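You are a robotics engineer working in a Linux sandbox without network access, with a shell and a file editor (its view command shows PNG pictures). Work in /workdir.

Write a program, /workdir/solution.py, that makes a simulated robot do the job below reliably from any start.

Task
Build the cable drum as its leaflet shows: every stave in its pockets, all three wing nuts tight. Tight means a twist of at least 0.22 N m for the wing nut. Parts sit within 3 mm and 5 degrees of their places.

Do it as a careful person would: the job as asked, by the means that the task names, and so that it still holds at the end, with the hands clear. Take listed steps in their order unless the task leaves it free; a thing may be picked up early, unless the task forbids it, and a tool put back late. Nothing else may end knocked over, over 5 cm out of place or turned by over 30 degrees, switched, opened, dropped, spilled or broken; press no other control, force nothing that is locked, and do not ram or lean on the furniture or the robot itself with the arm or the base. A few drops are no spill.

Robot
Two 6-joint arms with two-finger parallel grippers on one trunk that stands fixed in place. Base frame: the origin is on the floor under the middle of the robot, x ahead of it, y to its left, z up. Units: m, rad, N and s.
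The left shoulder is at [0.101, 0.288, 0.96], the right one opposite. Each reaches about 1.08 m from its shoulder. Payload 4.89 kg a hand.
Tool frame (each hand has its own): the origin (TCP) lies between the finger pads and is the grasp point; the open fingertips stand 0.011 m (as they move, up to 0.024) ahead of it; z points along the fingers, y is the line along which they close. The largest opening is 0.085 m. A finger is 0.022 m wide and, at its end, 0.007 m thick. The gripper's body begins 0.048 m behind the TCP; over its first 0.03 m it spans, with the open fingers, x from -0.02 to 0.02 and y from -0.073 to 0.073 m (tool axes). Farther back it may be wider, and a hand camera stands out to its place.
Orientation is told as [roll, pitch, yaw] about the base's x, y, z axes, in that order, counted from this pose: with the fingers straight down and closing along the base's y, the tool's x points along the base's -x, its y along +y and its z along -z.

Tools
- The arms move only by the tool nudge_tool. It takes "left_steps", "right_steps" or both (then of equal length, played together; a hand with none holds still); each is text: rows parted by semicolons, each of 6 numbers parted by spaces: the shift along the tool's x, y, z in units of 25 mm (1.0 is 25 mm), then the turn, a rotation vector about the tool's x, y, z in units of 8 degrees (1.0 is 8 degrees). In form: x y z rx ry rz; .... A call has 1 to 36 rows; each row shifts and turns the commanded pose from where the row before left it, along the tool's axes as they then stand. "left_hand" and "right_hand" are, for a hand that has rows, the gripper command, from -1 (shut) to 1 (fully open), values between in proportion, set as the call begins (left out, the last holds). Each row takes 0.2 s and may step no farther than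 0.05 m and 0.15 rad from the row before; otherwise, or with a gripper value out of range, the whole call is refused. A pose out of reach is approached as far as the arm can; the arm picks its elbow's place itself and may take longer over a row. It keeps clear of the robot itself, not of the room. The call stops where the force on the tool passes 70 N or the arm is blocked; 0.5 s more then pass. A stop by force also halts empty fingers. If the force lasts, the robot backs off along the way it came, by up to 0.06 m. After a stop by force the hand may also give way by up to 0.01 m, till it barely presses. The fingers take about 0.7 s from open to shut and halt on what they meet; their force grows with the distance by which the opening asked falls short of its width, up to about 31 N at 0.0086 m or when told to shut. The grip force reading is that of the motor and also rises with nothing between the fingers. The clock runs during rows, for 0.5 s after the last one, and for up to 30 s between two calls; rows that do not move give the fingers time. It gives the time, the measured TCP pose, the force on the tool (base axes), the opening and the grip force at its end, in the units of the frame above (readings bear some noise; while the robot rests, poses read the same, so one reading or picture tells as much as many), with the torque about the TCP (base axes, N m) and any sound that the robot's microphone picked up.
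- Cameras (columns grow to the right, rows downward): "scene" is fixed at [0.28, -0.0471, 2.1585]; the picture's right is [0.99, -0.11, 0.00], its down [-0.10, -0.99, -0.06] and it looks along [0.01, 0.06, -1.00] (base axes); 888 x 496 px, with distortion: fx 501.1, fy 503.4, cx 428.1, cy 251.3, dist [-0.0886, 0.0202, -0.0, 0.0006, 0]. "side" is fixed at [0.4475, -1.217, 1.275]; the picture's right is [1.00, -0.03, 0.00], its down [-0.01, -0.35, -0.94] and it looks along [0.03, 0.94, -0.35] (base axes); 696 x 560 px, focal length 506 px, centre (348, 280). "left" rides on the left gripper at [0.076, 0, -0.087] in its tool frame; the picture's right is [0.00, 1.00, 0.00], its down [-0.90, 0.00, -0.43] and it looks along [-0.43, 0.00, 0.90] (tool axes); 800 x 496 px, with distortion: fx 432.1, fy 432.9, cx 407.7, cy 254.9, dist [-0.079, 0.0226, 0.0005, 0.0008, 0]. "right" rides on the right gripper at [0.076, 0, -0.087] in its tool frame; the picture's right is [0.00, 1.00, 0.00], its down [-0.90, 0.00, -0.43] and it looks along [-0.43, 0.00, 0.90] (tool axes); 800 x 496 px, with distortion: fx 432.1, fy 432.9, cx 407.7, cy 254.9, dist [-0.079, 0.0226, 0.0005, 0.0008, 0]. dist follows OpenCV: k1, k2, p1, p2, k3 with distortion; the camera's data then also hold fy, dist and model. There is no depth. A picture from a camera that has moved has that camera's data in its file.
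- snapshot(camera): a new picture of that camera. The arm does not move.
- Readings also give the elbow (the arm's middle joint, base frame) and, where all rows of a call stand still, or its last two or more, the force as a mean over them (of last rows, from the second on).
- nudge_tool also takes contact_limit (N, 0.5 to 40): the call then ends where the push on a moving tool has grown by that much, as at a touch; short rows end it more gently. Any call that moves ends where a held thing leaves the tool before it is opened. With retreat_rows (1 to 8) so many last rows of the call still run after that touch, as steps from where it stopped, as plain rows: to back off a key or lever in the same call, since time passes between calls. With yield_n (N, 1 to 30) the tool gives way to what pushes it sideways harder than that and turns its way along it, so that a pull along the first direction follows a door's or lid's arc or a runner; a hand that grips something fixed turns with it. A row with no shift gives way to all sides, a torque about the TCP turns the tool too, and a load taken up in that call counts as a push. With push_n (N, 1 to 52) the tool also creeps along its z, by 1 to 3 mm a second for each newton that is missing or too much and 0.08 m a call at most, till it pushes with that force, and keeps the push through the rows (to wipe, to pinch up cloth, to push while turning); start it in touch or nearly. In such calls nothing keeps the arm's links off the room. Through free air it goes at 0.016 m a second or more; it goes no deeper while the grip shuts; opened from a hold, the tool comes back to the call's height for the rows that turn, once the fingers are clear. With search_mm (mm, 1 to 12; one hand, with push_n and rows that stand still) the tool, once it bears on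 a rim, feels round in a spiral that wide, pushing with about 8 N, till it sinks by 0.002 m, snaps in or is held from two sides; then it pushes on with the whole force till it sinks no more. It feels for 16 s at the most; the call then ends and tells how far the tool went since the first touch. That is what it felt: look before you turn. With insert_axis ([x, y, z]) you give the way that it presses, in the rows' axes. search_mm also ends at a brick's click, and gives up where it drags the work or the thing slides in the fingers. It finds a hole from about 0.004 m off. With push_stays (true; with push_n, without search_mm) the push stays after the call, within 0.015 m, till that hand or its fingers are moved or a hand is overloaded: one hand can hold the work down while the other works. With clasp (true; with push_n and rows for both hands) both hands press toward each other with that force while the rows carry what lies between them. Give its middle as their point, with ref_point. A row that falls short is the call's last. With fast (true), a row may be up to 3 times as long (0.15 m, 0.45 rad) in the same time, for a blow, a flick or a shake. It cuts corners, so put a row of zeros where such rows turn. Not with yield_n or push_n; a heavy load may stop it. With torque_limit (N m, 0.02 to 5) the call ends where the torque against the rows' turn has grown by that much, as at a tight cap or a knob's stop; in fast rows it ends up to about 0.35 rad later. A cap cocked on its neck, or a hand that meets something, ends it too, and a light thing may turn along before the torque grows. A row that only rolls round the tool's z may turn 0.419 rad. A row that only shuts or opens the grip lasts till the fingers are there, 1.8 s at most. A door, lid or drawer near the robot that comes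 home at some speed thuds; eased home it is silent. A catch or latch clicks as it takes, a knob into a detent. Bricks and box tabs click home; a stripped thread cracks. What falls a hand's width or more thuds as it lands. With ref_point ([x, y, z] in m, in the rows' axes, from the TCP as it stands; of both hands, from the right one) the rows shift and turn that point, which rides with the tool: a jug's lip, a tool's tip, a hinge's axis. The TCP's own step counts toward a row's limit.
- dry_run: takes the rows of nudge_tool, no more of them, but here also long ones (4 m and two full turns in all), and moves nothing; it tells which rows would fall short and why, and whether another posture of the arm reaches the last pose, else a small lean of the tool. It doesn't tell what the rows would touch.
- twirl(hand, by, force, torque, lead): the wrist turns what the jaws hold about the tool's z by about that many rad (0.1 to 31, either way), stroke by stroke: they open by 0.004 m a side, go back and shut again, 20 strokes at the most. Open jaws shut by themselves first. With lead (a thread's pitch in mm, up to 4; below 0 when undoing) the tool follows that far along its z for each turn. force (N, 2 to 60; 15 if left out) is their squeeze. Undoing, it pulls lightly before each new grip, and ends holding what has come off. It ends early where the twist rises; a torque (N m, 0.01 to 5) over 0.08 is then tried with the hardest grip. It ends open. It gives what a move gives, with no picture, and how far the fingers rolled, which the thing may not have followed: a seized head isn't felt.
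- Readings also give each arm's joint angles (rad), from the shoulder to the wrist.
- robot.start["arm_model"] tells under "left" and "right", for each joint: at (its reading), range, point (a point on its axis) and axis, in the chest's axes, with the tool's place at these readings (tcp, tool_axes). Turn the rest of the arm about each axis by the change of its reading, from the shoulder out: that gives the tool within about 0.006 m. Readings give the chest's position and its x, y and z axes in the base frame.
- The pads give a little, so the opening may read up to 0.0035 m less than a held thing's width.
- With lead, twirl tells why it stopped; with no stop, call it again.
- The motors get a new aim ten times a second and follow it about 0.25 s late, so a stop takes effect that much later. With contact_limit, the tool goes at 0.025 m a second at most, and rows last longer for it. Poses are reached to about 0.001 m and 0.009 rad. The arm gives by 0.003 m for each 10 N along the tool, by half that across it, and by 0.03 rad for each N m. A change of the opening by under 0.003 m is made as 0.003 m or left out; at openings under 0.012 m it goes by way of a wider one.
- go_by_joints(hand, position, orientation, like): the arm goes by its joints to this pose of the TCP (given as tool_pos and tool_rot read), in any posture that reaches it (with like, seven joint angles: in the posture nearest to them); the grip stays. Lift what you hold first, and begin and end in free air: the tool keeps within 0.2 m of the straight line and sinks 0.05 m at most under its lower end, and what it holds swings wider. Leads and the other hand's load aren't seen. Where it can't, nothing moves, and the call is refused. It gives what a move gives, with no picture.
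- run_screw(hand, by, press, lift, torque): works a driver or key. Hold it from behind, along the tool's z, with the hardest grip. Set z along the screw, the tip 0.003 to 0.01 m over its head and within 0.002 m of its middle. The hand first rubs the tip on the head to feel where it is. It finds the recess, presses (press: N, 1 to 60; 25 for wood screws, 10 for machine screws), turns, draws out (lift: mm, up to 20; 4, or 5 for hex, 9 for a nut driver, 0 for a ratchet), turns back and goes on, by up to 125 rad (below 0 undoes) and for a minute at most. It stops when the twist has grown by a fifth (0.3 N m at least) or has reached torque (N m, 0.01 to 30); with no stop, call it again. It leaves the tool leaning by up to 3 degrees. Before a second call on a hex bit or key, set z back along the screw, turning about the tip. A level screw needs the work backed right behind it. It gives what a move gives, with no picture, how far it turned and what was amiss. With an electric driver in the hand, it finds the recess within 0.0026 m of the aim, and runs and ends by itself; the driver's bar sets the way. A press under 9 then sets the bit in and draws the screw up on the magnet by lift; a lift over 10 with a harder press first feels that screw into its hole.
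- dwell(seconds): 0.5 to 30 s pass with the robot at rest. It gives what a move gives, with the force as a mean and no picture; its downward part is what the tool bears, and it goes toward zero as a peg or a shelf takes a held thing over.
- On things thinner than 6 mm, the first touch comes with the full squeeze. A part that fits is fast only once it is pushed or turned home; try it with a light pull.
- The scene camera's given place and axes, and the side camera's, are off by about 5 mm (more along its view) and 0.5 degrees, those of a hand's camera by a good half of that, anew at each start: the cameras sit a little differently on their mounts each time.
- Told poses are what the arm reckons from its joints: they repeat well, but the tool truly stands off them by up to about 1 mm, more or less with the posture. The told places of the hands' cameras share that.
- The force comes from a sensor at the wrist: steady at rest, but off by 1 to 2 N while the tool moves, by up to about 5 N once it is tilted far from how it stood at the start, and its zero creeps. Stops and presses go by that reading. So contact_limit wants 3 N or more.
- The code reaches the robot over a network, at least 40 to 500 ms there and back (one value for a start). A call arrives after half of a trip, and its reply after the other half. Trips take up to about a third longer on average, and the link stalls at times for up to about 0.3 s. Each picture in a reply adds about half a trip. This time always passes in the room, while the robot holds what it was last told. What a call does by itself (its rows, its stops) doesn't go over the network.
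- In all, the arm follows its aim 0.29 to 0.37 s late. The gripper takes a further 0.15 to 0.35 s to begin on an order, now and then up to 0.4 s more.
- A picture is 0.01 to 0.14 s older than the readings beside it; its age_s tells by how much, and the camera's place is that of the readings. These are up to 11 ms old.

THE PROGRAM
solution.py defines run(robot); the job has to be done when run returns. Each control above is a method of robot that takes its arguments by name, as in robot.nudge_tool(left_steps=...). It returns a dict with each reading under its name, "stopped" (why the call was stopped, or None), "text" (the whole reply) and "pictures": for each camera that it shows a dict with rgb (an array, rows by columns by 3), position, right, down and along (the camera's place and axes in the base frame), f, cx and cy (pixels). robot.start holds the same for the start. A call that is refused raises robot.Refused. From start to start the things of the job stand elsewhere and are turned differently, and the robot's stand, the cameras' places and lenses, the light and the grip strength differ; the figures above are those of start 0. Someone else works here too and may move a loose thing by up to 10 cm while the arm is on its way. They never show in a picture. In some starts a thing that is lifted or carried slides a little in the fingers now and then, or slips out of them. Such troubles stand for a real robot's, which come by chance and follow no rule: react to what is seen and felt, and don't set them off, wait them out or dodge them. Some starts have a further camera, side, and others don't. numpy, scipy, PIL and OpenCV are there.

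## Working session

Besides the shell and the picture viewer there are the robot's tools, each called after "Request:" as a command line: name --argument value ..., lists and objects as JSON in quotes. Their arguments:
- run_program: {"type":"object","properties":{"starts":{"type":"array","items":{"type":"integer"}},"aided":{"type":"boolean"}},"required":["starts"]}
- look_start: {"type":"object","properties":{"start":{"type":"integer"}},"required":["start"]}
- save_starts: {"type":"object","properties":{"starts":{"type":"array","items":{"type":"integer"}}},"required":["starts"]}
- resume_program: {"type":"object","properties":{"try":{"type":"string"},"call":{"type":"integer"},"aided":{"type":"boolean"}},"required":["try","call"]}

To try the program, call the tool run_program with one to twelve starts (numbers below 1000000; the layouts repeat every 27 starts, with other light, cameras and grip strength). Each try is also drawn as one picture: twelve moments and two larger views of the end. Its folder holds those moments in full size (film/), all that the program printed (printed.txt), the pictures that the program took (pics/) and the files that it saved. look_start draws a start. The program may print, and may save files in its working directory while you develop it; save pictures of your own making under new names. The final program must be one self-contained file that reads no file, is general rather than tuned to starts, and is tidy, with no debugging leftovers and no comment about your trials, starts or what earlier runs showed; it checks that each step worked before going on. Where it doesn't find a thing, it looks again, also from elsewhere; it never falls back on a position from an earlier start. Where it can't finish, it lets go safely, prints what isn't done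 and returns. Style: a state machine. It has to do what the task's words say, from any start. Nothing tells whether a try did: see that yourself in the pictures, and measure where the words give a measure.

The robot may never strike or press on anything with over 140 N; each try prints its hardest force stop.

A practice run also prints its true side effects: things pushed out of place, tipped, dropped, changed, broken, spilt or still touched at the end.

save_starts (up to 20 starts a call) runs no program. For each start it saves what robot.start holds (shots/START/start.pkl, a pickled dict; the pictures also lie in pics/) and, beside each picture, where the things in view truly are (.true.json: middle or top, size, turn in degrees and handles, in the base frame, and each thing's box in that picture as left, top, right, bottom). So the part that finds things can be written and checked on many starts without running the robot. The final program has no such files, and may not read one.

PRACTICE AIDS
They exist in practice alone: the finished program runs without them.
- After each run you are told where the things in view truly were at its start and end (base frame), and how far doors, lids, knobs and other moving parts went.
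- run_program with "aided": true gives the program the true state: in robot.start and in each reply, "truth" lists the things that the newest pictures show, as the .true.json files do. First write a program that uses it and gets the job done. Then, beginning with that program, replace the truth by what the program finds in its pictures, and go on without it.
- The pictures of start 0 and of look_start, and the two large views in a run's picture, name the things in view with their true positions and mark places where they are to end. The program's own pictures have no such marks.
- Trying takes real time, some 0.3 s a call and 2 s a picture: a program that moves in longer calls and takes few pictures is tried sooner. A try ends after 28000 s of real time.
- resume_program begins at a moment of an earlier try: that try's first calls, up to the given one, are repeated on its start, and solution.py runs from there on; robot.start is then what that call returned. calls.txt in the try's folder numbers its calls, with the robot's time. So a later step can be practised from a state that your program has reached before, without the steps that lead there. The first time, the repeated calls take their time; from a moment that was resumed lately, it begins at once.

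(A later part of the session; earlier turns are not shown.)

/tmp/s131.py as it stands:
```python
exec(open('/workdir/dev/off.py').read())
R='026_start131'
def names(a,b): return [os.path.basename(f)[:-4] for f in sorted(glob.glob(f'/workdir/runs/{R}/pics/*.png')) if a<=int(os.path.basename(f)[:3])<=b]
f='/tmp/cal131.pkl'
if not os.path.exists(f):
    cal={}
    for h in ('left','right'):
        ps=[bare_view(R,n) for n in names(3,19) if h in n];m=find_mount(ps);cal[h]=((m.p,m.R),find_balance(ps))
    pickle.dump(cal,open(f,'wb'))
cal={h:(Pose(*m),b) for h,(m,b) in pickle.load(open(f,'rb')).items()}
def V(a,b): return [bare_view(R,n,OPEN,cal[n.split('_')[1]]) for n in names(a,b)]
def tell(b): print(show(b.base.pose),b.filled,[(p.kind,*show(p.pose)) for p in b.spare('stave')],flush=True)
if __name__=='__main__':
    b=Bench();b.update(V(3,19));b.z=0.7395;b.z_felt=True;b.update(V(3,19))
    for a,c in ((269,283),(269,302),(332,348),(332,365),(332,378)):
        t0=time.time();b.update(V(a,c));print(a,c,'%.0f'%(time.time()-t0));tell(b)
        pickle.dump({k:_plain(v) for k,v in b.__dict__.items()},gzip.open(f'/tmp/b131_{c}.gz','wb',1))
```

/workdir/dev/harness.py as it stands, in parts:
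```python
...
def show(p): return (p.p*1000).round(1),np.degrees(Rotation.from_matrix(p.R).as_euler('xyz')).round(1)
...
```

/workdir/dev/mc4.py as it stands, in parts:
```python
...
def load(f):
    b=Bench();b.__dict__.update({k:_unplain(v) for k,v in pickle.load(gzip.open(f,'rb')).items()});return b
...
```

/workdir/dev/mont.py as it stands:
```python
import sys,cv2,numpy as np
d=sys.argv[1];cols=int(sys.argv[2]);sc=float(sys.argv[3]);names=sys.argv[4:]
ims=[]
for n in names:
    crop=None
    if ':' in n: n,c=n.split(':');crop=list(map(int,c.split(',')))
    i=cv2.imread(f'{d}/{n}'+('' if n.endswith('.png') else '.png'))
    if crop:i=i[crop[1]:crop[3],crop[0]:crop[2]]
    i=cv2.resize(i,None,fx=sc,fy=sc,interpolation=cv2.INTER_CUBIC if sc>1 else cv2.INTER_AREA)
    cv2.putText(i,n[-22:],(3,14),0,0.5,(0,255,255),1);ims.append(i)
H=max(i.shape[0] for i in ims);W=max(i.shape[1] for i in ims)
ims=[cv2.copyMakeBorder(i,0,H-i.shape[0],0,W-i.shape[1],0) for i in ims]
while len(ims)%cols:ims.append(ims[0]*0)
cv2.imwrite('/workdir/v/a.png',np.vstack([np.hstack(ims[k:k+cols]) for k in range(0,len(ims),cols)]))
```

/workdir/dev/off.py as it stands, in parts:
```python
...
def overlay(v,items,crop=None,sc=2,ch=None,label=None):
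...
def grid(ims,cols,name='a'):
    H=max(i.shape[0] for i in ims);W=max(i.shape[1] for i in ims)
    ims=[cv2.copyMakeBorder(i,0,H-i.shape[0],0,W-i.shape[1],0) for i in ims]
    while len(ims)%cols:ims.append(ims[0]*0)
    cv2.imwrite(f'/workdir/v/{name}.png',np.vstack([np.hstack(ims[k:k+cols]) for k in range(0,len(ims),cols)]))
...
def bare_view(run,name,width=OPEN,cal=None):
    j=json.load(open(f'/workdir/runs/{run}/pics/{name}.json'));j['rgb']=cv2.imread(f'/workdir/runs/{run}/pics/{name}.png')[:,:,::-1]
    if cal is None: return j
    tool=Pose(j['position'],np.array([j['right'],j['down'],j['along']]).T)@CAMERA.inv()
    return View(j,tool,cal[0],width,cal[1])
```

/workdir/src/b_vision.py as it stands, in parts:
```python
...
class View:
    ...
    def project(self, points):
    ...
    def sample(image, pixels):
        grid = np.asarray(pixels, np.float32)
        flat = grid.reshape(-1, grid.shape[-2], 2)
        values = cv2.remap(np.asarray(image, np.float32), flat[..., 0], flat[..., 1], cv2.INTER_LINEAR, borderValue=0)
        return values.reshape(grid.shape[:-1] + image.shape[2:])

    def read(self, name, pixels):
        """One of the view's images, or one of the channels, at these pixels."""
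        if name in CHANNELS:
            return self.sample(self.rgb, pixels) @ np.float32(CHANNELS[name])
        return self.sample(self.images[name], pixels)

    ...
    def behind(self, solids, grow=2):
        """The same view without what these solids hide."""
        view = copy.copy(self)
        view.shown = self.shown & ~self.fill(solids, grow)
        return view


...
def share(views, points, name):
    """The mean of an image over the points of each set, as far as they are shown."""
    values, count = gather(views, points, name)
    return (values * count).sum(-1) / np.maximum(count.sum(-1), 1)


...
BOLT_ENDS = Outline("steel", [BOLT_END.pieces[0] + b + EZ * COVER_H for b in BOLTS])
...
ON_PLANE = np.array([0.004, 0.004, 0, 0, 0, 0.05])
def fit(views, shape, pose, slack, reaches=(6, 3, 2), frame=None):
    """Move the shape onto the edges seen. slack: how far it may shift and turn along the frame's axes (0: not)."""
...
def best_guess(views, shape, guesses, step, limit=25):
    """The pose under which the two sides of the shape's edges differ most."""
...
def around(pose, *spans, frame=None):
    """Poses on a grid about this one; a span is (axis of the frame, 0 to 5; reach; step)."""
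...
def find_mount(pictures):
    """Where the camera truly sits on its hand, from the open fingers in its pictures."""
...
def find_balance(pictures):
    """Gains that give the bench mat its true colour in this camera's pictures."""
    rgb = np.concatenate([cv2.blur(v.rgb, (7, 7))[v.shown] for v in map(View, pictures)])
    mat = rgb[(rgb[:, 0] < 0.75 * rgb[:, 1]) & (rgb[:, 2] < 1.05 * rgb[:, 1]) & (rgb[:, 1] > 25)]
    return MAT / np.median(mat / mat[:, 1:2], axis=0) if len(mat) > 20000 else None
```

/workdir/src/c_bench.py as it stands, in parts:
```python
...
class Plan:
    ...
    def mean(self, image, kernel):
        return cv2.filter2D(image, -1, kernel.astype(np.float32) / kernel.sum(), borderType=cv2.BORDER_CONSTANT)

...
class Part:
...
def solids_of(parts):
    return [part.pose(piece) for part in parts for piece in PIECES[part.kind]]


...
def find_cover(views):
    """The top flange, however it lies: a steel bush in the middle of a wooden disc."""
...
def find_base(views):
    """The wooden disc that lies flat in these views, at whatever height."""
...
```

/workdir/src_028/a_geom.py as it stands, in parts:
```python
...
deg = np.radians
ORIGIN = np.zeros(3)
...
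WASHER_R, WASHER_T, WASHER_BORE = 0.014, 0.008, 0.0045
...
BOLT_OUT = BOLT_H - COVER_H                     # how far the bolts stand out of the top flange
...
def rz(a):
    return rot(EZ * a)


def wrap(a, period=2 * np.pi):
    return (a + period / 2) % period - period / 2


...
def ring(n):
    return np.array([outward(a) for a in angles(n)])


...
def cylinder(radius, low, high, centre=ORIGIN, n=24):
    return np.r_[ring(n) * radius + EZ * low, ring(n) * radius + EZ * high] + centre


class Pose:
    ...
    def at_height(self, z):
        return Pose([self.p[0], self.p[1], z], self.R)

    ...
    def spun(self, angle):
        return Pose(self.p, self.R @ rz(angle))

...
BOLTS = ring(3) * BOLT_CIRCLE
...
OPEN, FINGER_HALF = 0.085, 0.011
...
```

View /workdir/v/a.png

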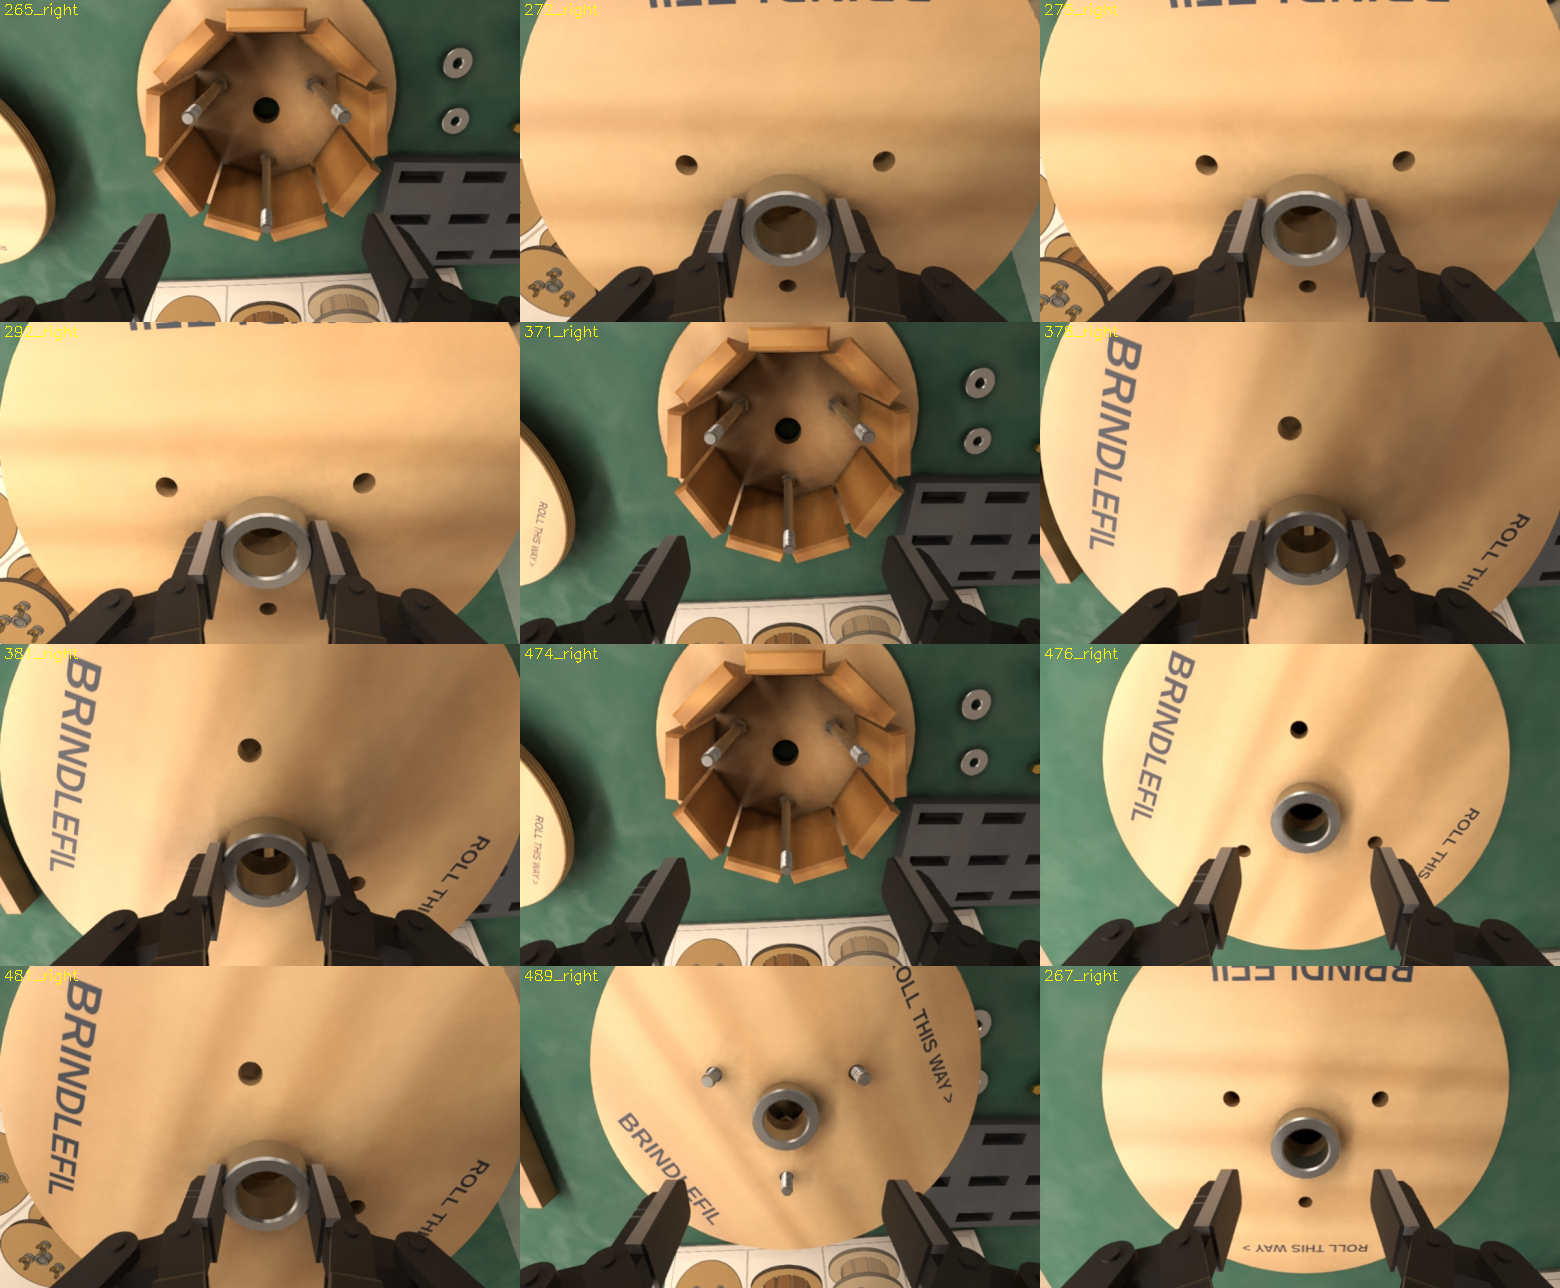

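```bash
cd /workdir && export OMP_NUM_THREADS=1; sed -e "s/026_start131/028_start135/; s/cal131/cal135/" /tmp/s131.py | sed '/^if __name__/,$d' > /tmp/s135h.py; cp /tmp/s135h.py /tmp/s135.py; cat >> /tmp/s135.py <<'E'
def V1(n,w): return bare_view(R,n,w,cal[n.split('_')[1]])
for n in ('265_right','267_right','272_right','371_right','373_right','378_right','474_right','476_right','481_right','489_right','028_left','035_left','042_left','046_right','054_right'): print(n,show(V1(n,OPEN).tool))
for a,c in ((3,20),(204,220),(233,247),(352,367),(457,470)):
    v=V(a,c);cover=find_cover(v);v=[x.behind(solids_of([Part('cover',cover)])) for x in v];base=find_base(v)
    print(a,'cover',show(cover),'base',show(base))
    for k in (0,40,80):
        pose=base.spun(deg(k)).at_height(0.7545)
        guesses = around(pose, (0, 0.006, 0.001), (1, 0.006, 0.001), (5, deg(7), deg(1)))
        f = fit(v, BOLT_ENDS, best_guess(v, BOLT_ENDS, guesses, 0.001), ON_PLANE, (3, 2));print('   ',k,show(f.pose),'%.2f'%f.support,f.count)
v=[V1('265_right',OPEN)]
for k in (30,70,110):
        pose=Pose((0.751,-0.002,0.7545),rz(deg(k)))
        guesses = around(pose, (0, 0.006, 0.001), (1, 0.006, 0.001), (5, deg(7), deg(1)))
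        f = fit(v, BOLT_ENDS, best_guess(v, BOLT_ENDS, guesses, 0.001), ON_PLANE, (3, 2));print('   ',k,show(f.pose),'%.2f'%f.support,f.count)
E
python3 /tmp/s135.py;  python3 dev/mont.py runs/028_start135/pics 3 0.65 020_left 028_left 035_left 042_left 046_right 054_right 058_left 065_left 193_left
```

```text
265_right (array([762.01,  -2.95, 935.02]), array([-179.63,   -0.14, -179.84]))
267_right (array([ 809.22, -355.47,  851.13]), array([ 179.91,   -0.05, -179.85]))
272_right (array([752.75,  -2.56, 927.2 ]), array([ 180.  ,    0.07, -122.02]))
371_right (array([763.4 ,  -4.82, 934.  ]), array([-179.75,   -0.  , -179.95]))
373_right (array([ 808.67, -356.51,  852.17]), array([-179.74,   -0.02, -179.94]))
378_right (array([751.32,  -2.88, 927.98]), array([-179.88,    0.13,  177.45]))
474_right (array([762.81,  -3.16, 935.71]), array([-179.9 ,    0.01,  179.85]))
476_right (array([ 810.08, -355.87,  852.05]), array([-179.79,   -0.34, -179.58]))
481_right (array([752.12,  -3.19, 926.87]), array([-179.69,    0.05, -124.26]))
489_right (array([763.39,  -3.59, 935.37]), array([179.97,   0.13, 179.83]))
028_left (array([632.28, 146.63, 807.78]), array([-179.53,    0.13,  175.21]))
035_left (array([670.86, 250.7 , 808.73]), array([-179.99,  -60.07,  -22.79]))
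042_left (array([672.13, 250.79, 808.62]), array([177.99, -60.01, -19.98]))
046_right (array([783.34,  -8.63, 920.97]), array([-179.98,   -0.02, -149.91]))
054_right (array([725.84,  39.98, 940.63]), array([-179.95,   -0.35, -150.08]))
3 cover (array([ 809.25, -356.17,  781.56]), array([ 0.01, -0.14, -2.44])) base (array([793.12, -58.36, 753.34]), array([  0.  ,   0.  , -18.07]))
    0 (array([793.18, -58.73, 754.5 ]), array([  0.  ,   0.  , -17.72])) 0.54 127
    40 (array([788.5 , -54.57, 754.5 ]), array([ 0.  ,  0.  , 27.72])) 0.05 12
    80 (array([789.16, -60.23, 754.5 ]), array([ 0.  ,  0.  , 54.34])) 0.10 22
204 cover (array([ 809.2 , -355.87,  781.06]), array([  0.43,  -0.26, -58.52])) base (array([751.07,  -2.95, 753.03]), array([0.  , 0.  , 0.51]))
    0 (array([751.08,  -3.25, 754.5 ]), array([0. , 0. , 0.1])) 0.53 100
    40 (array([745.84,  -3.49, 754.5 ]), array([ 0.  ,  0.  , 33.84])) 0.17 33
    80 (array([748.51,  -8.63, 754.5 ]), array([ 0.  ,  0.  , 86.45])) 0.10 24
233 cover (array([ 809.17, -356.14,  781.48]), array([  0.24,  -0.2 , -57.67])) base (array([750.92,  -3.28, 752.92]), array([0.  , 0.  , 0.25]))
    0 (array([751.18,  -3.62, 754.5 ]), array([0.  , 0.  , 0.68])) 0.64 136
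    40 (array([742.47,  -3.45, 754.5 ]), array([ 0.  ,  0.  , 31.92])) 0.13 27
    80 (array([750.61,  -0.69, 754.5 ]), array([ 0.  ,  0.  , 76.31])) 0.21 41
352 cover (array([ 809.03, -356.94,  781.09]), array([ 0.13, -0.28, -0.57])) base (array([751.03,  -2.96, 752.85]), array([0.  , 0.  , 0.49]))
    0 (array([751.21,  -3.32, 754.5 ]), array([0.  , 0.  , 0.27])) 0.61 116
    40 (array([746.1 ,  -3.53, 754.5 ]), array([ 0.  ,  0.  , 33.95])) 0.15 30
    80 (array([748.42,  -7.61, 754.5 ]), array([ 0.  ,  0.  , 85.76])) 0.11 27
457 cover (array([ 807.83, -356.72,  781.37]), array([  0.2 ,  -0.16, -58.  ])) base (array([750.92,  -3.06, 752.86]), array([0.  , 0.  , 0.46]))
    0 (array([751.09,  -3.47, 754.5 ]), array([0. , 0. , 0.8])) 0.66 141
    40 (array([742.57,  -3.18, 754.5 ]), array([ 0.  ,  0.  , 32.92])) 0.12 24
    80 (array([750.77,   1.62, 754.5 ]), array([ 0.  ,  0.  , 78.23])) 0.16 30
    30 (array([753.05,  -5.38, 754.5 ]), array([ 0.  ,  0.  , 23.82])) 0.18 18
    70 (array([753.07,  -8.57, 754.5 ]), array([ 0.  ,  0.  , 74.61])) 0.10 10
    110 (array([751.69,  -1.37, 754.5 ]), array([  0.  ,   0.  , 118.29])) 0.46 48
```

View /workdir/v/a.png

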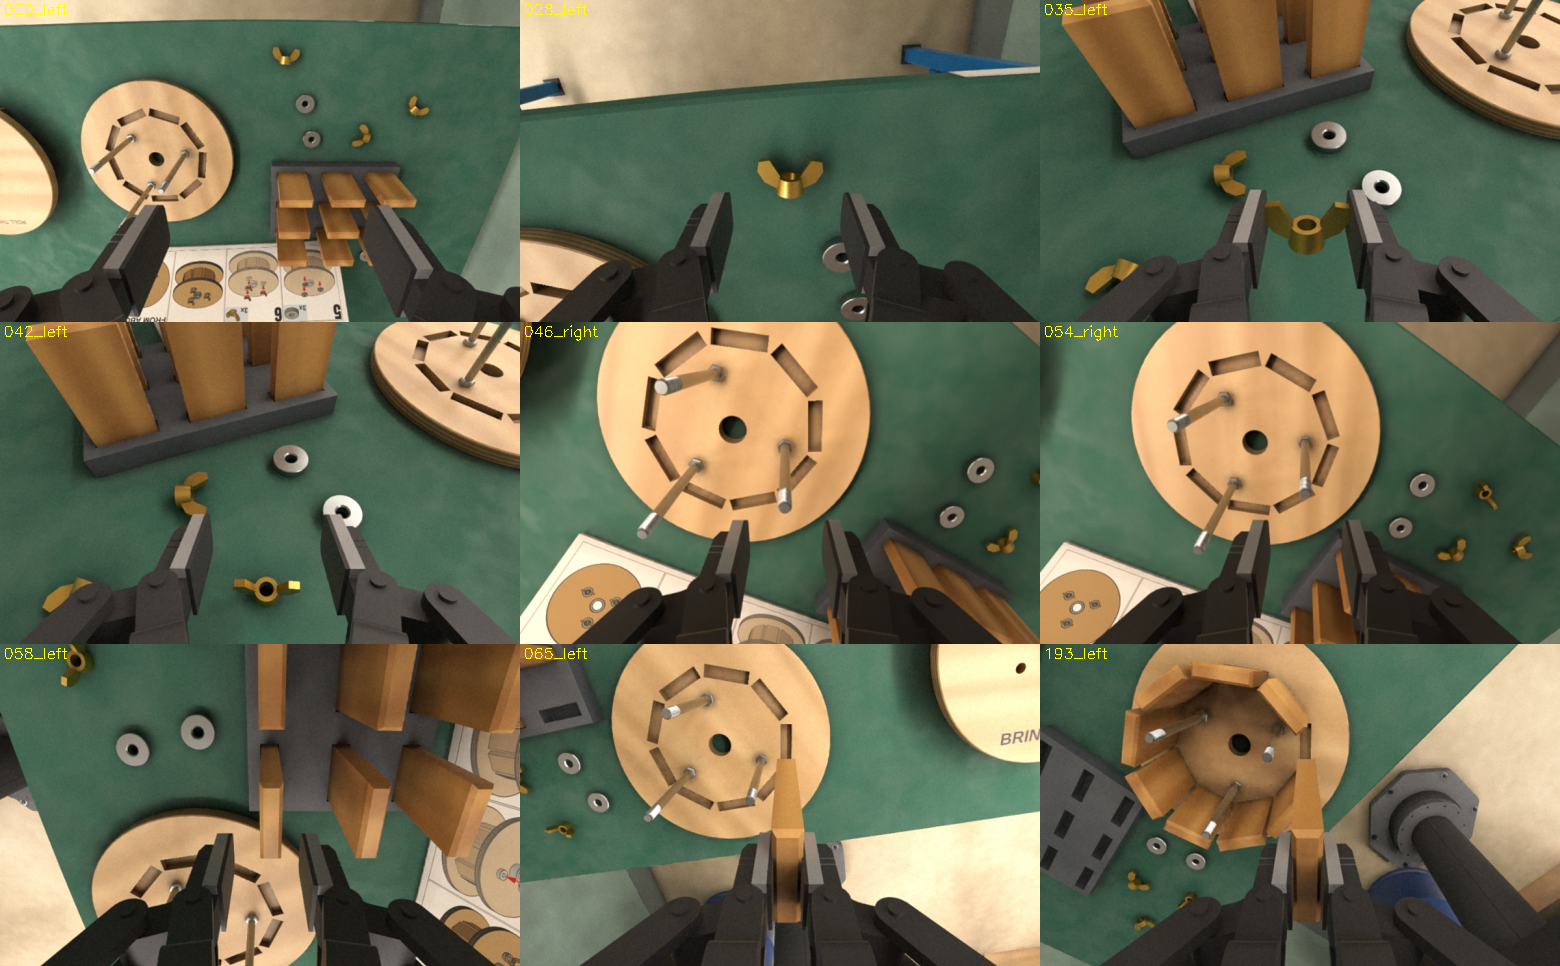

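```bash
cd /workdir && export OMP_NUM_THREADS=1; cat > dev/covers.py <<'E'
exec(open('/workdir/dev/off.py').read())
def allnames(R): return [os.path.basename(f)[:-4] for f in sorted(glob.glob(f'/workdir/runs/{R}/pics/*.png'),key=lambda f:int(os.path.basename(f).split('_')[0])) if not os.path.basename(f).startswith('000')]
def camz(R,n): return json.load(open(f'/workdir/runs/{R}/pics/{n}.json'))['position'][2]
def groups(R):
    out=[[]]
    for n in allnames(R):
        if camz(R,n)>1.1 : out[-1].append(n)
        elif out[-1]: out.append([])
    return [g[:8] for g in out if len(g)>=7]
def cal_bare(R):
    f=f'/workdir/runs/{R}/cal2.pkl'
    if not os.path.exists(f):
        cal={}
        for h in ('left','right'):
            ps=[bare_view(R,n) for n in groups(R)[0][:7] if h in n];m=find_mount(ps);cal[h]=((m.p,m.R),find_balance(ps))
        pickle.dump(cal,open(f,'wb'))
    return {h:(Pose(*m),b) for h,(m,b) in pickle.load(open(f,'rb')).items()}
def VV(R,ns,w=OPEN):
    c=cal_bare(R);return [bare_view(R,n,w,c[n.split('_')[1]]) for n in ns]
RUNS=sorted(os.path.basename(d) for d in glob.glob('/workdir/runs/02[68]_start*'))
if __name__=='__main__':
    out=[]
    for R in RUNS[int(sys.argv[1])::2]:
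        for g in groups(R):
            c=find_cover(VV(R,g));out.append((R,g,c and (c.p,c.R)));print(R,g[0],c and show(c),flush=True)
    pickle.dump(out,open(f'/tmp/covers{sys.argv[1]}.pkl','wb'))
E
(python3 dev/covers.py 0 > /tmp/c0.txt 2>&1 & python3 dev/covers.py 1 > /tmp/c1.txt 2>&1; wait); sort /tmp/c0.txt /tmp/c1.txt | sed 's/array//g; s/_start//' | cut -c1-100
```

```text
026127 003_right (([ 809.94, -355.69,  781.24]), ([-0.04, -0.21, -1.29]))
026127 183_right (([ 809.96, -355.65,  781.05]), ([ 0.09, -0.24, -0.25]))
026127 255_right (([ 809.91, -355.7 ,  781.39]), ([-0.03, -0.11, -0.46]))
026127 521_right (([745.41,  -4.36, 851.99]), ([  0.18,   0.23, -63.69]))
026128 003_right (([ 809.02, -356.64,  780.97]), ([ 0.19,  0.15, -2.1 ]))
026128 041_right (([ 809.02, -356.75,  780.58]), ([ 0.07, -0.03, -1.28]))
026128 267_right (([ 809.09, -356.68,  780.95]), ([ 0.13,  0.21, -0.49]))
026128 357_right (([748.41,  -2.33, 851.51]), ([ 0.27, -0.19, 33.21]))
026129 004_right (([ 809.35, -355.88,  781.02]), ([ 0.16, -0.05, -0.  ]))
026129 077_right (([ 809.26, -355.88,  780.86]), ([ 0.33, -0.16,  0.03]))
026129 286_right (([ 809.4 , -355.87,  781.09]), ([ 0.22, -0.05, -0.28]))
026129 329_right (([747.  ,  -1.56, 852.22]), ([ 0.39, -0.06, 44.69]))
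026130 003_right (([ 808.79, -355.61,  780.58]), ([-0.05, -0.18, -1.22]))
026130 260_right (([ 808.65, -355.62,  781.  ]), ([ 0.16, -0.  , -0.01]))
026131 003_right (([ 809.59, -356.09,  781.52]), ([ 0.24, -0.18,  2.55]))
026131 040_right (([ 809.57, -356.35,  781.78]), ([ 0.27, -0.08, -0.86]))
026131 269_right (([ 809.57, -356.2 ,  781.56]), ([ 0.31, -0.17, -1.5 ]))
026131 332_right (([ 809.6 , -356.34,  781.58]), ([ 0.32, -0.  , -0.48]))
026132 003_right (([ 809.52, -355.48,  781.71]), ([ 0.28, -0.17,  0.47]))
026132 254_right (([ 809.69, -355.85,  781.62]), ([ 0.32, -0.29, -0.49]))
026133 003_right (([ 810.99, -356.85,  781.31]), ([ 0.11, -0.61, -0.38]))
026133 256_right (([ 810.96, -357.13,  781.54]), ([ 0.14, -0.56, -0.26]))
026134 003_right (([ 808.6 , -354.95,  781.94]), ([0.48, 0.05, 0.5 ]))
026134 041_right (([ 808.89, -355.37,  781.15]), ([ 0.45, -0.2 ,  0.23]))
026134 247_right (([ 808.67, -355.14,  781.63]), ([ 0.44, -0.05, -0.17]))
026134 274_right (([ 808.74, -355.38,  781.37]), ([ 0.43, -0.11,  0.26]))
026134 544_right (([747.1 ,  -2.08, 853.46]), ([ 0.35,  0.32, 17.75]))
028135 004_right (([ 809.27, -356.16,  781.63]), ([ 0.02, -0.07, -2.82]))
028135 204_right (([ 809.26, -355.88,  781.11]), ([  0.34,  -0.18, -59.06]))
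028135 233_right (([ 809.26, -356.13,  781.48]), ([  0.13,  -0.14, -57.59]))
028135 352_right (([ 809.05, -356.94,  781.12]), ([ 0.13, -0.26, -0.95]))
028135 457_right (([ 807.86, -356.72,  781.41]), ([  0.17,  -0.12, -58.02]))
028136 004_right (([ 810.1 , -355.24,  780.51]), ([ 0.03, -0.25,  2.76]))
028136 125_right (([ 810.19, -355.31,  781.16]), ([ 0.05, -0.13, -0.5 ]))
028136 196_right (([ 810.21, -355.39,  780.29]), ([ 0.1, -0.2, -2. ]))
028136 351_right (([ 810.32, -355.32,  780.76]), ([ 0.07, -0.23, -1.5 ]))
028137 003_right (([ 809.47, -355.46,  780.9 ]), ([ 0.13, -0.05, -0.16]))
028137 212_right (([ 809.43, -355.49,  780.99]), ([ 0.14, -0.06, -0.38]))
028137 439_right (([747.95,   0.28, 851.46]), ([ 0.19, -0.35, 41.28]))
028137 486_right (([748.  ,   0.41, 851.61]), ([ 0.14, -0.23, 41.91]))
028137 522_right (([747.9 ,   0.26, 851.66]), ([ 0.23, -0.21, 41.24]))
028138 003_right (([ 809.53, -355.34,  781.72]), ([ 0.31, -0.06, -1.5 ]))
028138 261_right (([ 809.31, -355.5 ,  781.97]), ([ 0.34, -0.01, -0.  ]))
028139 003_right (([ 810.15, -356.04,  780.72]), ([ 0.03, -0.1 , -0.37]))
028139 166_right (([ 809.98, -356.12,  780.84]), ([ 0.26, -0.19, -0.3 ]))
028139 195_right (([ 809.98, -356.04,  780.86]), ([ 0.05, -0.14, -0.28]))
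028139 250_right (([ 809.97, -356.15,  780.8 ]), ([ 0.26, -0.19, -0.  ]))
028139 285_right (([ 809.93, -355.99,  780.87]), ([ 0.07, -0.09, -0.  ]))
028140 003_right (([ 808.75, -355.22,  780.94]), ([ 0.38, -0.1 ,  0.27]))
028140 231_right (([ 808.96, -355.39,  781.24]), ([ 0.44,  0.01, -0.24]))
028140 402_right (([744.53,  -6.72, 852.98]), ([0.34, 0.4 , 4.67]))
028141 003_right (([ 809.51, -355.85,  781.37]), ([ 0.03, -0.23, -1.5 ]))
028141 263_right (([ 809.52, -356.15,  781.  ]), ([ 0.08, -0.22, -0.44]))
028142 004_right (([ 808.73, -355.5 ,  780.83]), ([ 0.1 , -0.04, -0.4 ]))
028142 244_right (([ 808.68, -355.66,  780.89]), ([ 0.18, -0.03, -0.73]))
028142 316_right (([749.13,  -0.91, 852.2 ]), ([ 0.21, -0.18, 16.27]))
028143 003_right (([ 810.14, -353.26,  781.35]), ([ 0.47, -0.33, -3.28]))
028143 265_right (([ 810.25, -353.42,  781.39]), ([ 0.36, -0.23, -1.8 ]))
028144 003_right (([ 811.04, -355.99,  781.33]), ([-0.32,  0.18,  0.05]))
028144 246_right (([ 810.65, -355.57,  781.3 ]), ([-0.11,  0.11, -1.47]))
028144 426_right (([746.49,  -5.51, 851.77]), ([  0.23,   0.28, -48.87]))
028144 517_right (([746.42,  -5.77, 851.62]), ([  0.27,   0.17, -50.03]))
028145 002_right (([ 809.91, -354.61,  781.54]), ([ 0.56, -0.63, -0.41]))
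028145 210_right (([ 810.13, -354.7 ,  781.29]), ([ 0.56, -0.42,  0.3 ]))
028146 003_right (([ 809.76, -256.29,  780.9 ]), ([ 0.45, -0.24,  0.21]))
028146 204_right (([ 809.95, -256.26,  781.16]), ([ 0.28, -0.11,  0.51]))
```

```bash
cd /workdir && export OMP_NUM_THREADS=1; cat > /tmp/cv.py <<'E'
exec(open('/workdir/dev/covers.py').read().split("if __name__")[0])
D=sorted(pickle.load(open('/tmp/covers0.pkl','rb'))+pickle.load(open('/tmp/covers1.pkl','rb')),key=lambda d:(d[0],int(d[1][0][:3])))
marks=np.concatenate([b+np.r_[cylinder(0.0035,0,BOLT_OUT-0.003,n=12),cylinder(WASHER_R-0.001,0.001,WASHER_T,n=12)] for b in BOLTS])
holes=np.concatenate([b+np.r_[ring(6)*0.003,[ORIGIN]] for b in BOLTS])
def margin(s):
    s=s[:-1];i=s.argmin();d=np.abs(wrap(np.arange(len(s))-i,len(s)))*0.5;o=s[d>20];return i*0.5-60,(o.min()-s[i])/(o.std()+1e-6)
ims=[]
for k,(R,g,c) in enumerate(D):
    if k%2!=int(sys.argv[1]): continue
    vs=VV(R,g);pose=Pose(*c);turns=around(pose,(5,deg(60),deg(0.5)));out=[]
    P=np.array([t(marks) for t in turns]);H=np.array([t(holes) for t in turns])
    out.append(margin(share(vs,P,'is_wood')))
    def odd(P):
        tot=0;cnt=0
        for v in vs:
            px=v.project(P);sh=v.sample(v.shown,px)>0.99
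            if sh.mean()<0.3: continue
            rgb=np.log(v.sample(v.rgb,px)+10);d=np.minimum(np.linalg.norm(rgb-np.median(rgb[sh],axis=0),axis=-1),0.8)
            tot=tot+(d*sh).sum(-1);cnt=cnt+sh.sum(-1)
        return -tot/np.maximum(cnt,1)
    out.append(margin(odd(H)));out.append(margin(odd(P)));out.append(margin(odd(H)+odd(P)))
    out.append(margin(share(vs,H,'red')));out.append(margin(share(vs,H,'is_wood')))
    print(R[-3:],g[0][:3],'cov' if c[0][2]>0.8 else '   ',' | '.join('%5.1f %5.1f'%o for o in out),flush=True)
    if R.endswith('135') and g[0][:3] in('204','352'):
        for v in vs[:3]: ims+=[overlay(v,[],sc=0.5),overlay(v,[],sc=0.5,ch='is_wood')]
if ims: grid(ims,4,'a'+sys.argv[1])
E
(python3 /tmp/cv.py 0 > /tmp/c0.txt 2>&1 & python3 /tmp/cv.py 1 > /tmp/c1.txt 2>&1; wait); echo "old | odd H | odd P | odd H+P | red H | wood H"; sort /tmp/c0.txt /tmp/c1.txt
```

```text
old | odd H | odd P | odd H+P | red H | wood H
127 003       0.0  84.3 |   1.0  49.9 |   1.5  21.3 |   1.5  47.2 |   1.5  56.2 |   1.0 709883.4
127 183       0.0  37.0 |   0.5  38.9 |   0.5  26.8 |   0.5  39.0 |   0.0  27.6 |   0.5 711132.8
127 255       0.0  91.5 |   0.0  45.6 |   0.5  19.7 |   0.5  42.7 |   0.5  42.0 |   0.5 771329.4
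127 521 cov   0.0   8.8 |  10.5   0.3 |   0.5   5.2 |   0.5   6.4 |   1.5   2.8 |  -3.5   7.2
128 003       0.0  47.7 |   2.0  44.0 |   2.5  23.0 |   2.5  43.2 |   2.0  27.4 |   2.0 709356.4
128 041       0.0  25.9 |   1.0  36.9 |   1.5  22.2 |   1.0  35.7 |   1.0  24.4 |   1.0 603431.9
128 267       0.0  75.1 |   0.5  41.6 |   1.0  22.8 |   1.0  41.5 |   0.5  24.5 |   0.5 702799.4
128 357 cov   0.0  21.7 |   1.5  11.3 |   0.0   6.3 |   1.0   9.2 |   0.0   4.6 |   0.0 128.9
129 004       0.0  97.7 |   0.0  41.3 |   0.0  24.2 |   0.0  39.6 |   0.0  37.2 |   0.0 793914.3
129 077       0.0  38.4 |  -0.5  36.7 |   0.5  25.6 |   0.5  35.2 |   0.0  41.9 |   0.0 694308.1
129 286       0.0 105.4 |   0.0  42.3 |   0.5  24.5 |   0.5  40.5 |   0.5  37.0 |   0.5 826295.9
129 329 cov   0.0  49.3 |   2.5  23.0 |   0.0  21.4 |  -0.5  24.8 |   2.5   6.9 |   0.0  46.8
130 003       0.0  82.6 |   0.5  46.3 |   1.5  24.3 |   1.5  47.2 |   1.5  24.1 |   1.5 731972.3
130 260       0.0  40.2 |   0.0  30.0 |   0.0  24.9 |   0.0  30.5 |   0.0  23.1 |   0.0 750837.1
131 003       0.0  42.7 |  -3.0  42.0 |  -2.5  26.4 |  -2.5  43.2 |  -2.5  27.3 |  -2.5 668325.3
131 040       0.0  21.8 |   1.0  30.9 |   1.0  19.9 |   1.0  29.1 |   1.0  24.2 |   0.5 691364.4
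131 269       0.0  79.1 |   1.5  37.2 |   1.5  24.1 |   1.5  37.5 |   1.5  26.5 |   1.5 671491.4
131 332       0.0  28.2 |   1.0  32.4 |   0.5  21.1 |   0.5  30.7 |   0.5  25.4 |   0.0 721749.4
132 003       0.0   5.0 |  -0.5  51.0 |   0.0  23.0 |   0.0  51.7 |  -0.5  38.7 |   0.0  16.9
132 254       0.0  15.0 |   0.5  44.7 |   0.5  22.9 |   0.5  42.5 |   0.5  33.3 |   0.5 113.7
133 003       0.0 111.5 |   0.5  40.2 |   0.5  21.0 |   0.5  38.7 |   0.5  24.6 |   0.0 799556.7
133 256       0.0  75.8 |   0.5  29.8 |   0.5  27.6 |   0.5  30.7 |   0.5  22.0 |   0.0 700795.2
134 003       0.0  90.8 |  -1.0  38.2 |   0.0  23.2 |   0.0  38.0 |  -0.5  26.2 |   0.0 827629.0
134 041       0.0  37.4 |  -0.5  29.9 |   0.0  21.0 |  -0.5  29.4 |   0.0  23.7 |   0.0 759375.0
134 247       0.0  93.3 |   0.0  37.8 |   1.0  23.9 |   1.0  38.4 |   0.5  23.7 |   0.0 836371.6
134 274       0.0  39.5 |  -0.5  29.1 |  -0.5  18.8 |  -0.5  27.2 |  -0.5  23.0 |   0.0 735714.3
134 544 cov   0.0   7.1 |   4.5   2.7 |   2.5   3.9 |   3.5   3.8 |   7.0   0.8 |   0.5  10.4
135 004       0.0   0.7 |   3.0  49.8 |   3.0  22.9 |   3.0  47.3 |   3.0 130.9 |   2.5   4.8
135 204       0.0   0.6 |  59.5  45.3 |  59.5  31.8 |  59.5  45.5 |  59.0 160.0 |  59.0   3.2
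135 233       0.0   0.4 |  57.5  48.3 |  58.0  22.1 |  58.0  46.3 |  57.5 176.6 |  57.5   2.0
135 352       0.0   0.7 | -59.0  41.8 | -59.0  28.5 | -59.0  41.6 | -59.0 107.1 | -59.5   2.6
135 457       0.0   4.1 |   3.0  78.6 |   3.0  26.1 |   3.0  71.9 |   3.0 240.9 |   2.5   8.4
136 004       0.0  36.8 |  -3.0  40.7 |  -2.5  21.2 |  -2.5  39.1 |  -3.0  22.7 |  -3.0 617249.5
136 125       0.0  37.4 |   1.0  26.7 |   0.5  23.5 |   0.5  27.0 |   0.5  21.0 |   0.5 621107.7
136 196       0.0  69.0 |   2.0  37.7 |   2.5  23.6 |   2.0  38.3 |   2.0  21.7 |   2.0 587084.6
136 351       0.0  33.0 |   1.5  28.7 |   2.0  22.9 |   2.0  28.3 |   1.5  21.1 |   1.5 612848.8
137 003       0.0 103.4 |   0.0  44.7 |   0.5  19.1 |   0.5  41.1 |   0.0  22.7 |   0.0 855220.8
137 212       0.0  34.1 |   0.0  31.6 |   0.5  24.5 |   0.5  32.5 |   0.5  26.0 |   0.5 790066.9
137 439 cov   0.0  11.3 |   4.0   7.3 |  -1.0   4.9 |   4.0   6.2 |   5.5   0.9 |   0.0  17.9
137 486 cov   0.0   9.9 |   8.5   0.2 |  -0.5   5.8 |   2.0   6.0 | -12.5   0.5 |   1.0  13.5
137 522 cov   0.0  11.4 |   4.5   5.6 |  -0.5   5.6 |   4.0   6.0 |   5.5   0.9 |   0.5  20.8
138 003       0.0  67.5 |   1.5  55.4 |   2.0  26.1 |   2.0  55.6 |   1.5  46.6 |   1.5 719556.1
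138 261       0.0  30.9 |  -0.5  45.9 |   0.5  30.3 |   0.5  45.4 |   0.0  38.8 |   0.0 713992.7
139 003       0.0 107.0 |  -0.5  39.9 |   0.5  23.0 |   0.5  40.0 |   0.5  30.1 |   0.5 833193.8
139 166       0.0  44.6 |   0.0  36.4 |   0.5  23.4 |   0.5  34.8 |   0.5  30.6 |   0.0 792926.9
139 195       0.0 135.4 |  -0.5  41.2 |   0.5  24.4 |   0.5  42.3 |   0.0  29.6 |   0.0 835457.0
139 250       0.0  39.9 |  -0.5  34.5 |   0.0  22.0 |   0.0  32.5 |   0.0  31.7 |   0.0 804436.4
139 285       0.0 107.7 |  -0.5  43.0 |   0.5  23.5 |   0.5  43.6 |   0.0  29.8 |   0.0 849128.9
140 003       0.0   6.3 |  -1.0  48.5 |   0.0  30.8 |   0.0  50.1 |   0.0  57.4 |   0.0  19.0
140 231       0.0   3.9 |   0.5  35.6 |   0.5  25.5 |   0.5  34.7 |   0.0  39.6 |   0.0  14.2
140 402 cov   0.0   9.2 |   4.0   2.6 |   2.5   4.6 |   4.0   3.2 |   5.0   1.4 |   1.5  10.6
141 003       0.0  70.2 |   1.5  52.9 |   2.0  25.0 |   2.0  55.8 |   1.5  27.1 |   1.5 717664.9
141 263       0.0  36.2 |   0.5  41.9 |   1.0  30.0 |   1.0  42.4 |   0.5  23.4 |   0.5 726395.1
142 004       0.0  98.9 |  -0.5  44.4 |   0.5  20.0 |   0.5  42.0 |   0.5  28.8 |   0.5 847067.2
142 244       0.0  36.8 |   0.5  35.9 |   1.0  24.4 |   0.5  34.7 |   0.5  26.7 |   0.5 777413.5
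142 316 cov   0.0  11.8 |   0.0   3.7 |   0.5   3.6 |   0.0   3.6 |   1.0   2.5 |   0.0  29.9
143 003       0.0   7.0 |   3.5  47.2 |   3.5  23.6 |   3.5  45.4 |   3.5  52.3 |   3.0   9.8
143 265       0.0   3.7 |   2.0  39.0 |   2.0  24.9 |   2.0  37.7 |   2.0  60.8 |   2.0  14.8
144 003       0.0  84.4 |   0.0  43.6 |   0.0  17.3 |   0.0  38.9 |   0.0  25.2 |   0.5 666356.7
144 246       0.0  34.8 |   1.0  39.5 |   1.5  24.3 |   1.5  38.4 |   1.0  21.6 |   1.0 652232.2
144 426 cov   0.0   9.7 |   2.5   5.0 |  -1.5   5.4 |   0.5   7.5 |   1.5   1.0 |  -0.5  42.8
144 517 cov   0.0   8.8 |   8.0   0.5 |   1.5   4.9 |   2.0   5.4 |   2.0   2.1 |  -3.0  12.2
145 002       0.0  12.5 |   1.0  45.8 |   0.5  25.7 |   0.5  45.1 |   1.0  54.7 |  -0.5  26.7
145 210       0.0  40.9 |  -0.5  38.1 |   0.0  27.6 |   0.0  37.2 |   0.0  37.1 |   0.0 663479.2
146 003       0.0 111.3 |   0.0  35.5 |   0.0  17.4 |   0.0  32.1 |   0.0  26.7 |   0.0 728789.6
146 204       0.0  74.9 |  -0.5  37.6 |  -0.5  15.0 |  -0.5  32.7 |  -0.5  21.5 |  -0.5 688095.4
```

```bash
cd /workdir && export OMP_NUM_THREADS=1; cat > /tmp/cw.py <<'E'
exec(open('/workdir/dev/covers.py').read().split("if __name__")[0])
D=sorted(pickle.load(open('/tmp/covers0.pkl','rb'))+pickle.load(open('/tmp/covers1.pkl','rb')),key=lambda d:(d[0],int(d[1][0][:3])))
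seen=set();ims=[]
for R,g,c in D:
    if R in seen: continue
    seen.add(R);vs=VV(R,g[:7]);pose=Pose(*c);out=[]
    dy=0.1 if R.endswith('146') else 0
    base=find_base([v.behind(solids_of([Part('cover',pose)])) for v in vs])
    pts={'cover':np.concatenate([pose(ring(40)*r) for r in (0.035,0.065,0.08,0.11)]),'base':np.concatenate([base(ring(40)*r) for r in (0.03,0.095,0.11)]),
         'stave':np.array([[x,y+dy+d,z] for x in (0.82,0.875,0.93) for y in (0.163,0.235,0.307) for d in (-0.012,0,0.012) for z in (0.845,0.83,0.815)])}
    for side in ('right','left'):
      for k,P in pts.items():
        r=[];sat=[]
        for v,n in zip(vs,g):
            if side not in n: continue
            px=v.project(P);sh=(v.sample(v.shown,px)>0.99)&(v.read('is_warm',px)>0.99);rgb=v.sample(v.rgb,px)[sh];r+=list(rgb[:,2]/(rgb[:,0]+1))
        out.append(f'{side[0]}{k[0]} '+('%.2f %.2f %.2f'%tuple(np.percentile(r,[10,50,90])) if len(r)>20 else '              '))
    print(R[-3:],' | '.join(out),flush=True)
    if R[-3:] in('135','143','140'):
        for v in (vs[0],vs[6]): ims+=[overlay(v,[],sc=0.5),overlay(v,[],sc=0.5,ch='is_amber')]
grid(ims,4)
E
python3 /tmp/cw.py
```

```text
127 rc 0.62 0.67 0.72 | rb 0.56 0.59 0.62 | rs 0.32 0.37 0.43 | lc 0.68 0.70 0.71 | lb 0.61 0.67 0.70 | ls 0.34 0.42 0.51
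128 rc 0.60 0.65 0.68 | rb 0.54 0.57 0.59 | rs 0.31 0.36 0.43 | lc 0.68 0.69 0.70 | lb 0.60 0.65 0.69 | ls 0.33 0.40 0.49
129 rc 0.62 0.67 0.71 | rb 0.56 0.59 0.61 | rs 0.33 0.37 0.45 | lc 0.70 0.72 0.74 | lb 0.63 0.68 0.70 | ls 0.36 0.43 0.51
130 rc 0.60 0.64 0.69 | rb 0.53 0.56 0.59 | rs 0.29 0.35 0.42 | lc 0.68 0.70 0.71 | lb 0.58 0.64 0.68 | ls 0.31 0.39 0.49
131 rc 0.61 0.65 0.69 | rb 0.55 0.58 0.60 | rs 0.31 0.35 0.43 | lc 0.67 0.68 0.69 | lb 0.60 0.66 0.68 | ls 0.33 0.39 0.48
132 rc 0.62 0.68 0.72 | rb 0.55 0.58 0.61 | rs 0.30 0.33 0.43 | lc 0.75 0.78 0.80 | lb 0.59 0.66 0.70 | ls 0.35 0.42 0.51
133 rc 0.60 0.64 0.68 | rb 0.53 0.56 0.59 | rs 0.28 0.35 0.42 | lc 0.67 0.68 0.70 | lb 0.58 0.64 0.67 | ls 0.33 0.40 0.48
134 rc 0.60 0.65 0.68 | rb 0.54 0.57 0.59 | rs 0.29 0.35 0.43 | lc 0.65 0.67 0.68 | lb 0.58 0.63 0.66 | ls 0.32 0.39 0.48
135 rc 0.67 0.72 0.79 | rb 0.57 0.60 0.64 | rs 0.31 0.35 0.44 | lc                | lb 0.62 0.69 0.73 | ls 0.35 0.43 0.52
136 rc 0.59 0.64 0.68 | rb 0.54 0.56 0.58 | rs 0.30 0.34 0.42 | lc 0.67 0.68 0.69 | lb 0.59 0.64 0.67 | ls 0.33 0.39 0.47
137 rc 0.60 0.65 0.68 | rb 0.54 0.57 0.59 | rs 0.31 0.35 0.42 | lc 0.67 0.69 0.70 | lb 0.59 0.65 0.68 | ls 0.34 0.41 0.50
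138 rc 0.63 0.68 0.73 | rb 0.56 0.59 0.61 | rs 0.35 0.38 0.43 | lc 0.71 0.75 0.79 | lb 0.63 0.68 0.71 | ls 0.36 0.43 0.50
139 rc 0.61 0.66 0.69 | rb 0.54 0.57 0.60 | rs 0.30 0.35 0.42 | lc 0.67 0.69 0.70 | lb 0.57 0.64 0.67 | ls 0.32 0.39 0.49
140 rc 0.64 0.69 0.72 | rb 0.56 0.59 0.61 | rs 0.31 0.37 0.44 | lc                | lb 0.63 0.69 0.77 | ls 0.35 0.42 0.51
141 rc 0.61 0.65 0.69 | rb 0.55 0.57 0.59 | rs 0.29 0.34 0.42 | lc 0.67 0.68 0.70 | lb 0.59 0.64 0.68 | ls 0.34 0.40 0.49
142 rc 0.61 0.66 0.69 | rb 0.54 0.57 0.60 | rs 0.30 0.35 0.42 | lc 0.68 0.70 0.71 | lb 0.59 0.65 0.68 | ls 0.33 0.39 0.49
143 rc 0.64 0.71 0.76 | rb 0.56 0.59 0.62 | rs 0.30 0.36 0.43 | lc                | lb 0.62 0.68 0.71 | ls 0.34 0.41 0.51
144 rc 0.59 0.64 0.68 | rb 0.54 0.56 0.59 | rs 0.26 0.33 0.42 | lc 0.66 0.67 0.69 | lb 0.60 0.64 0.67 | ls 0.33 0.39 0.47
145 rc 0.63 0.69 0.77 | rb 0.57 0.59 0.62 | rs 0.35 0.39 0.44 | lc 0.69 0.71 0.74 | lb 0.60 0.65 0.69 | ls 0.34 0.41 0.50
146 rc 0.60 0.64 0.68 | rb 0.54 0.57 0.60 | rs                | lc 0.68 0.69 0.70 | lb 0.57 0.64 0.68 | ls 0.34 0.40 0.46
```

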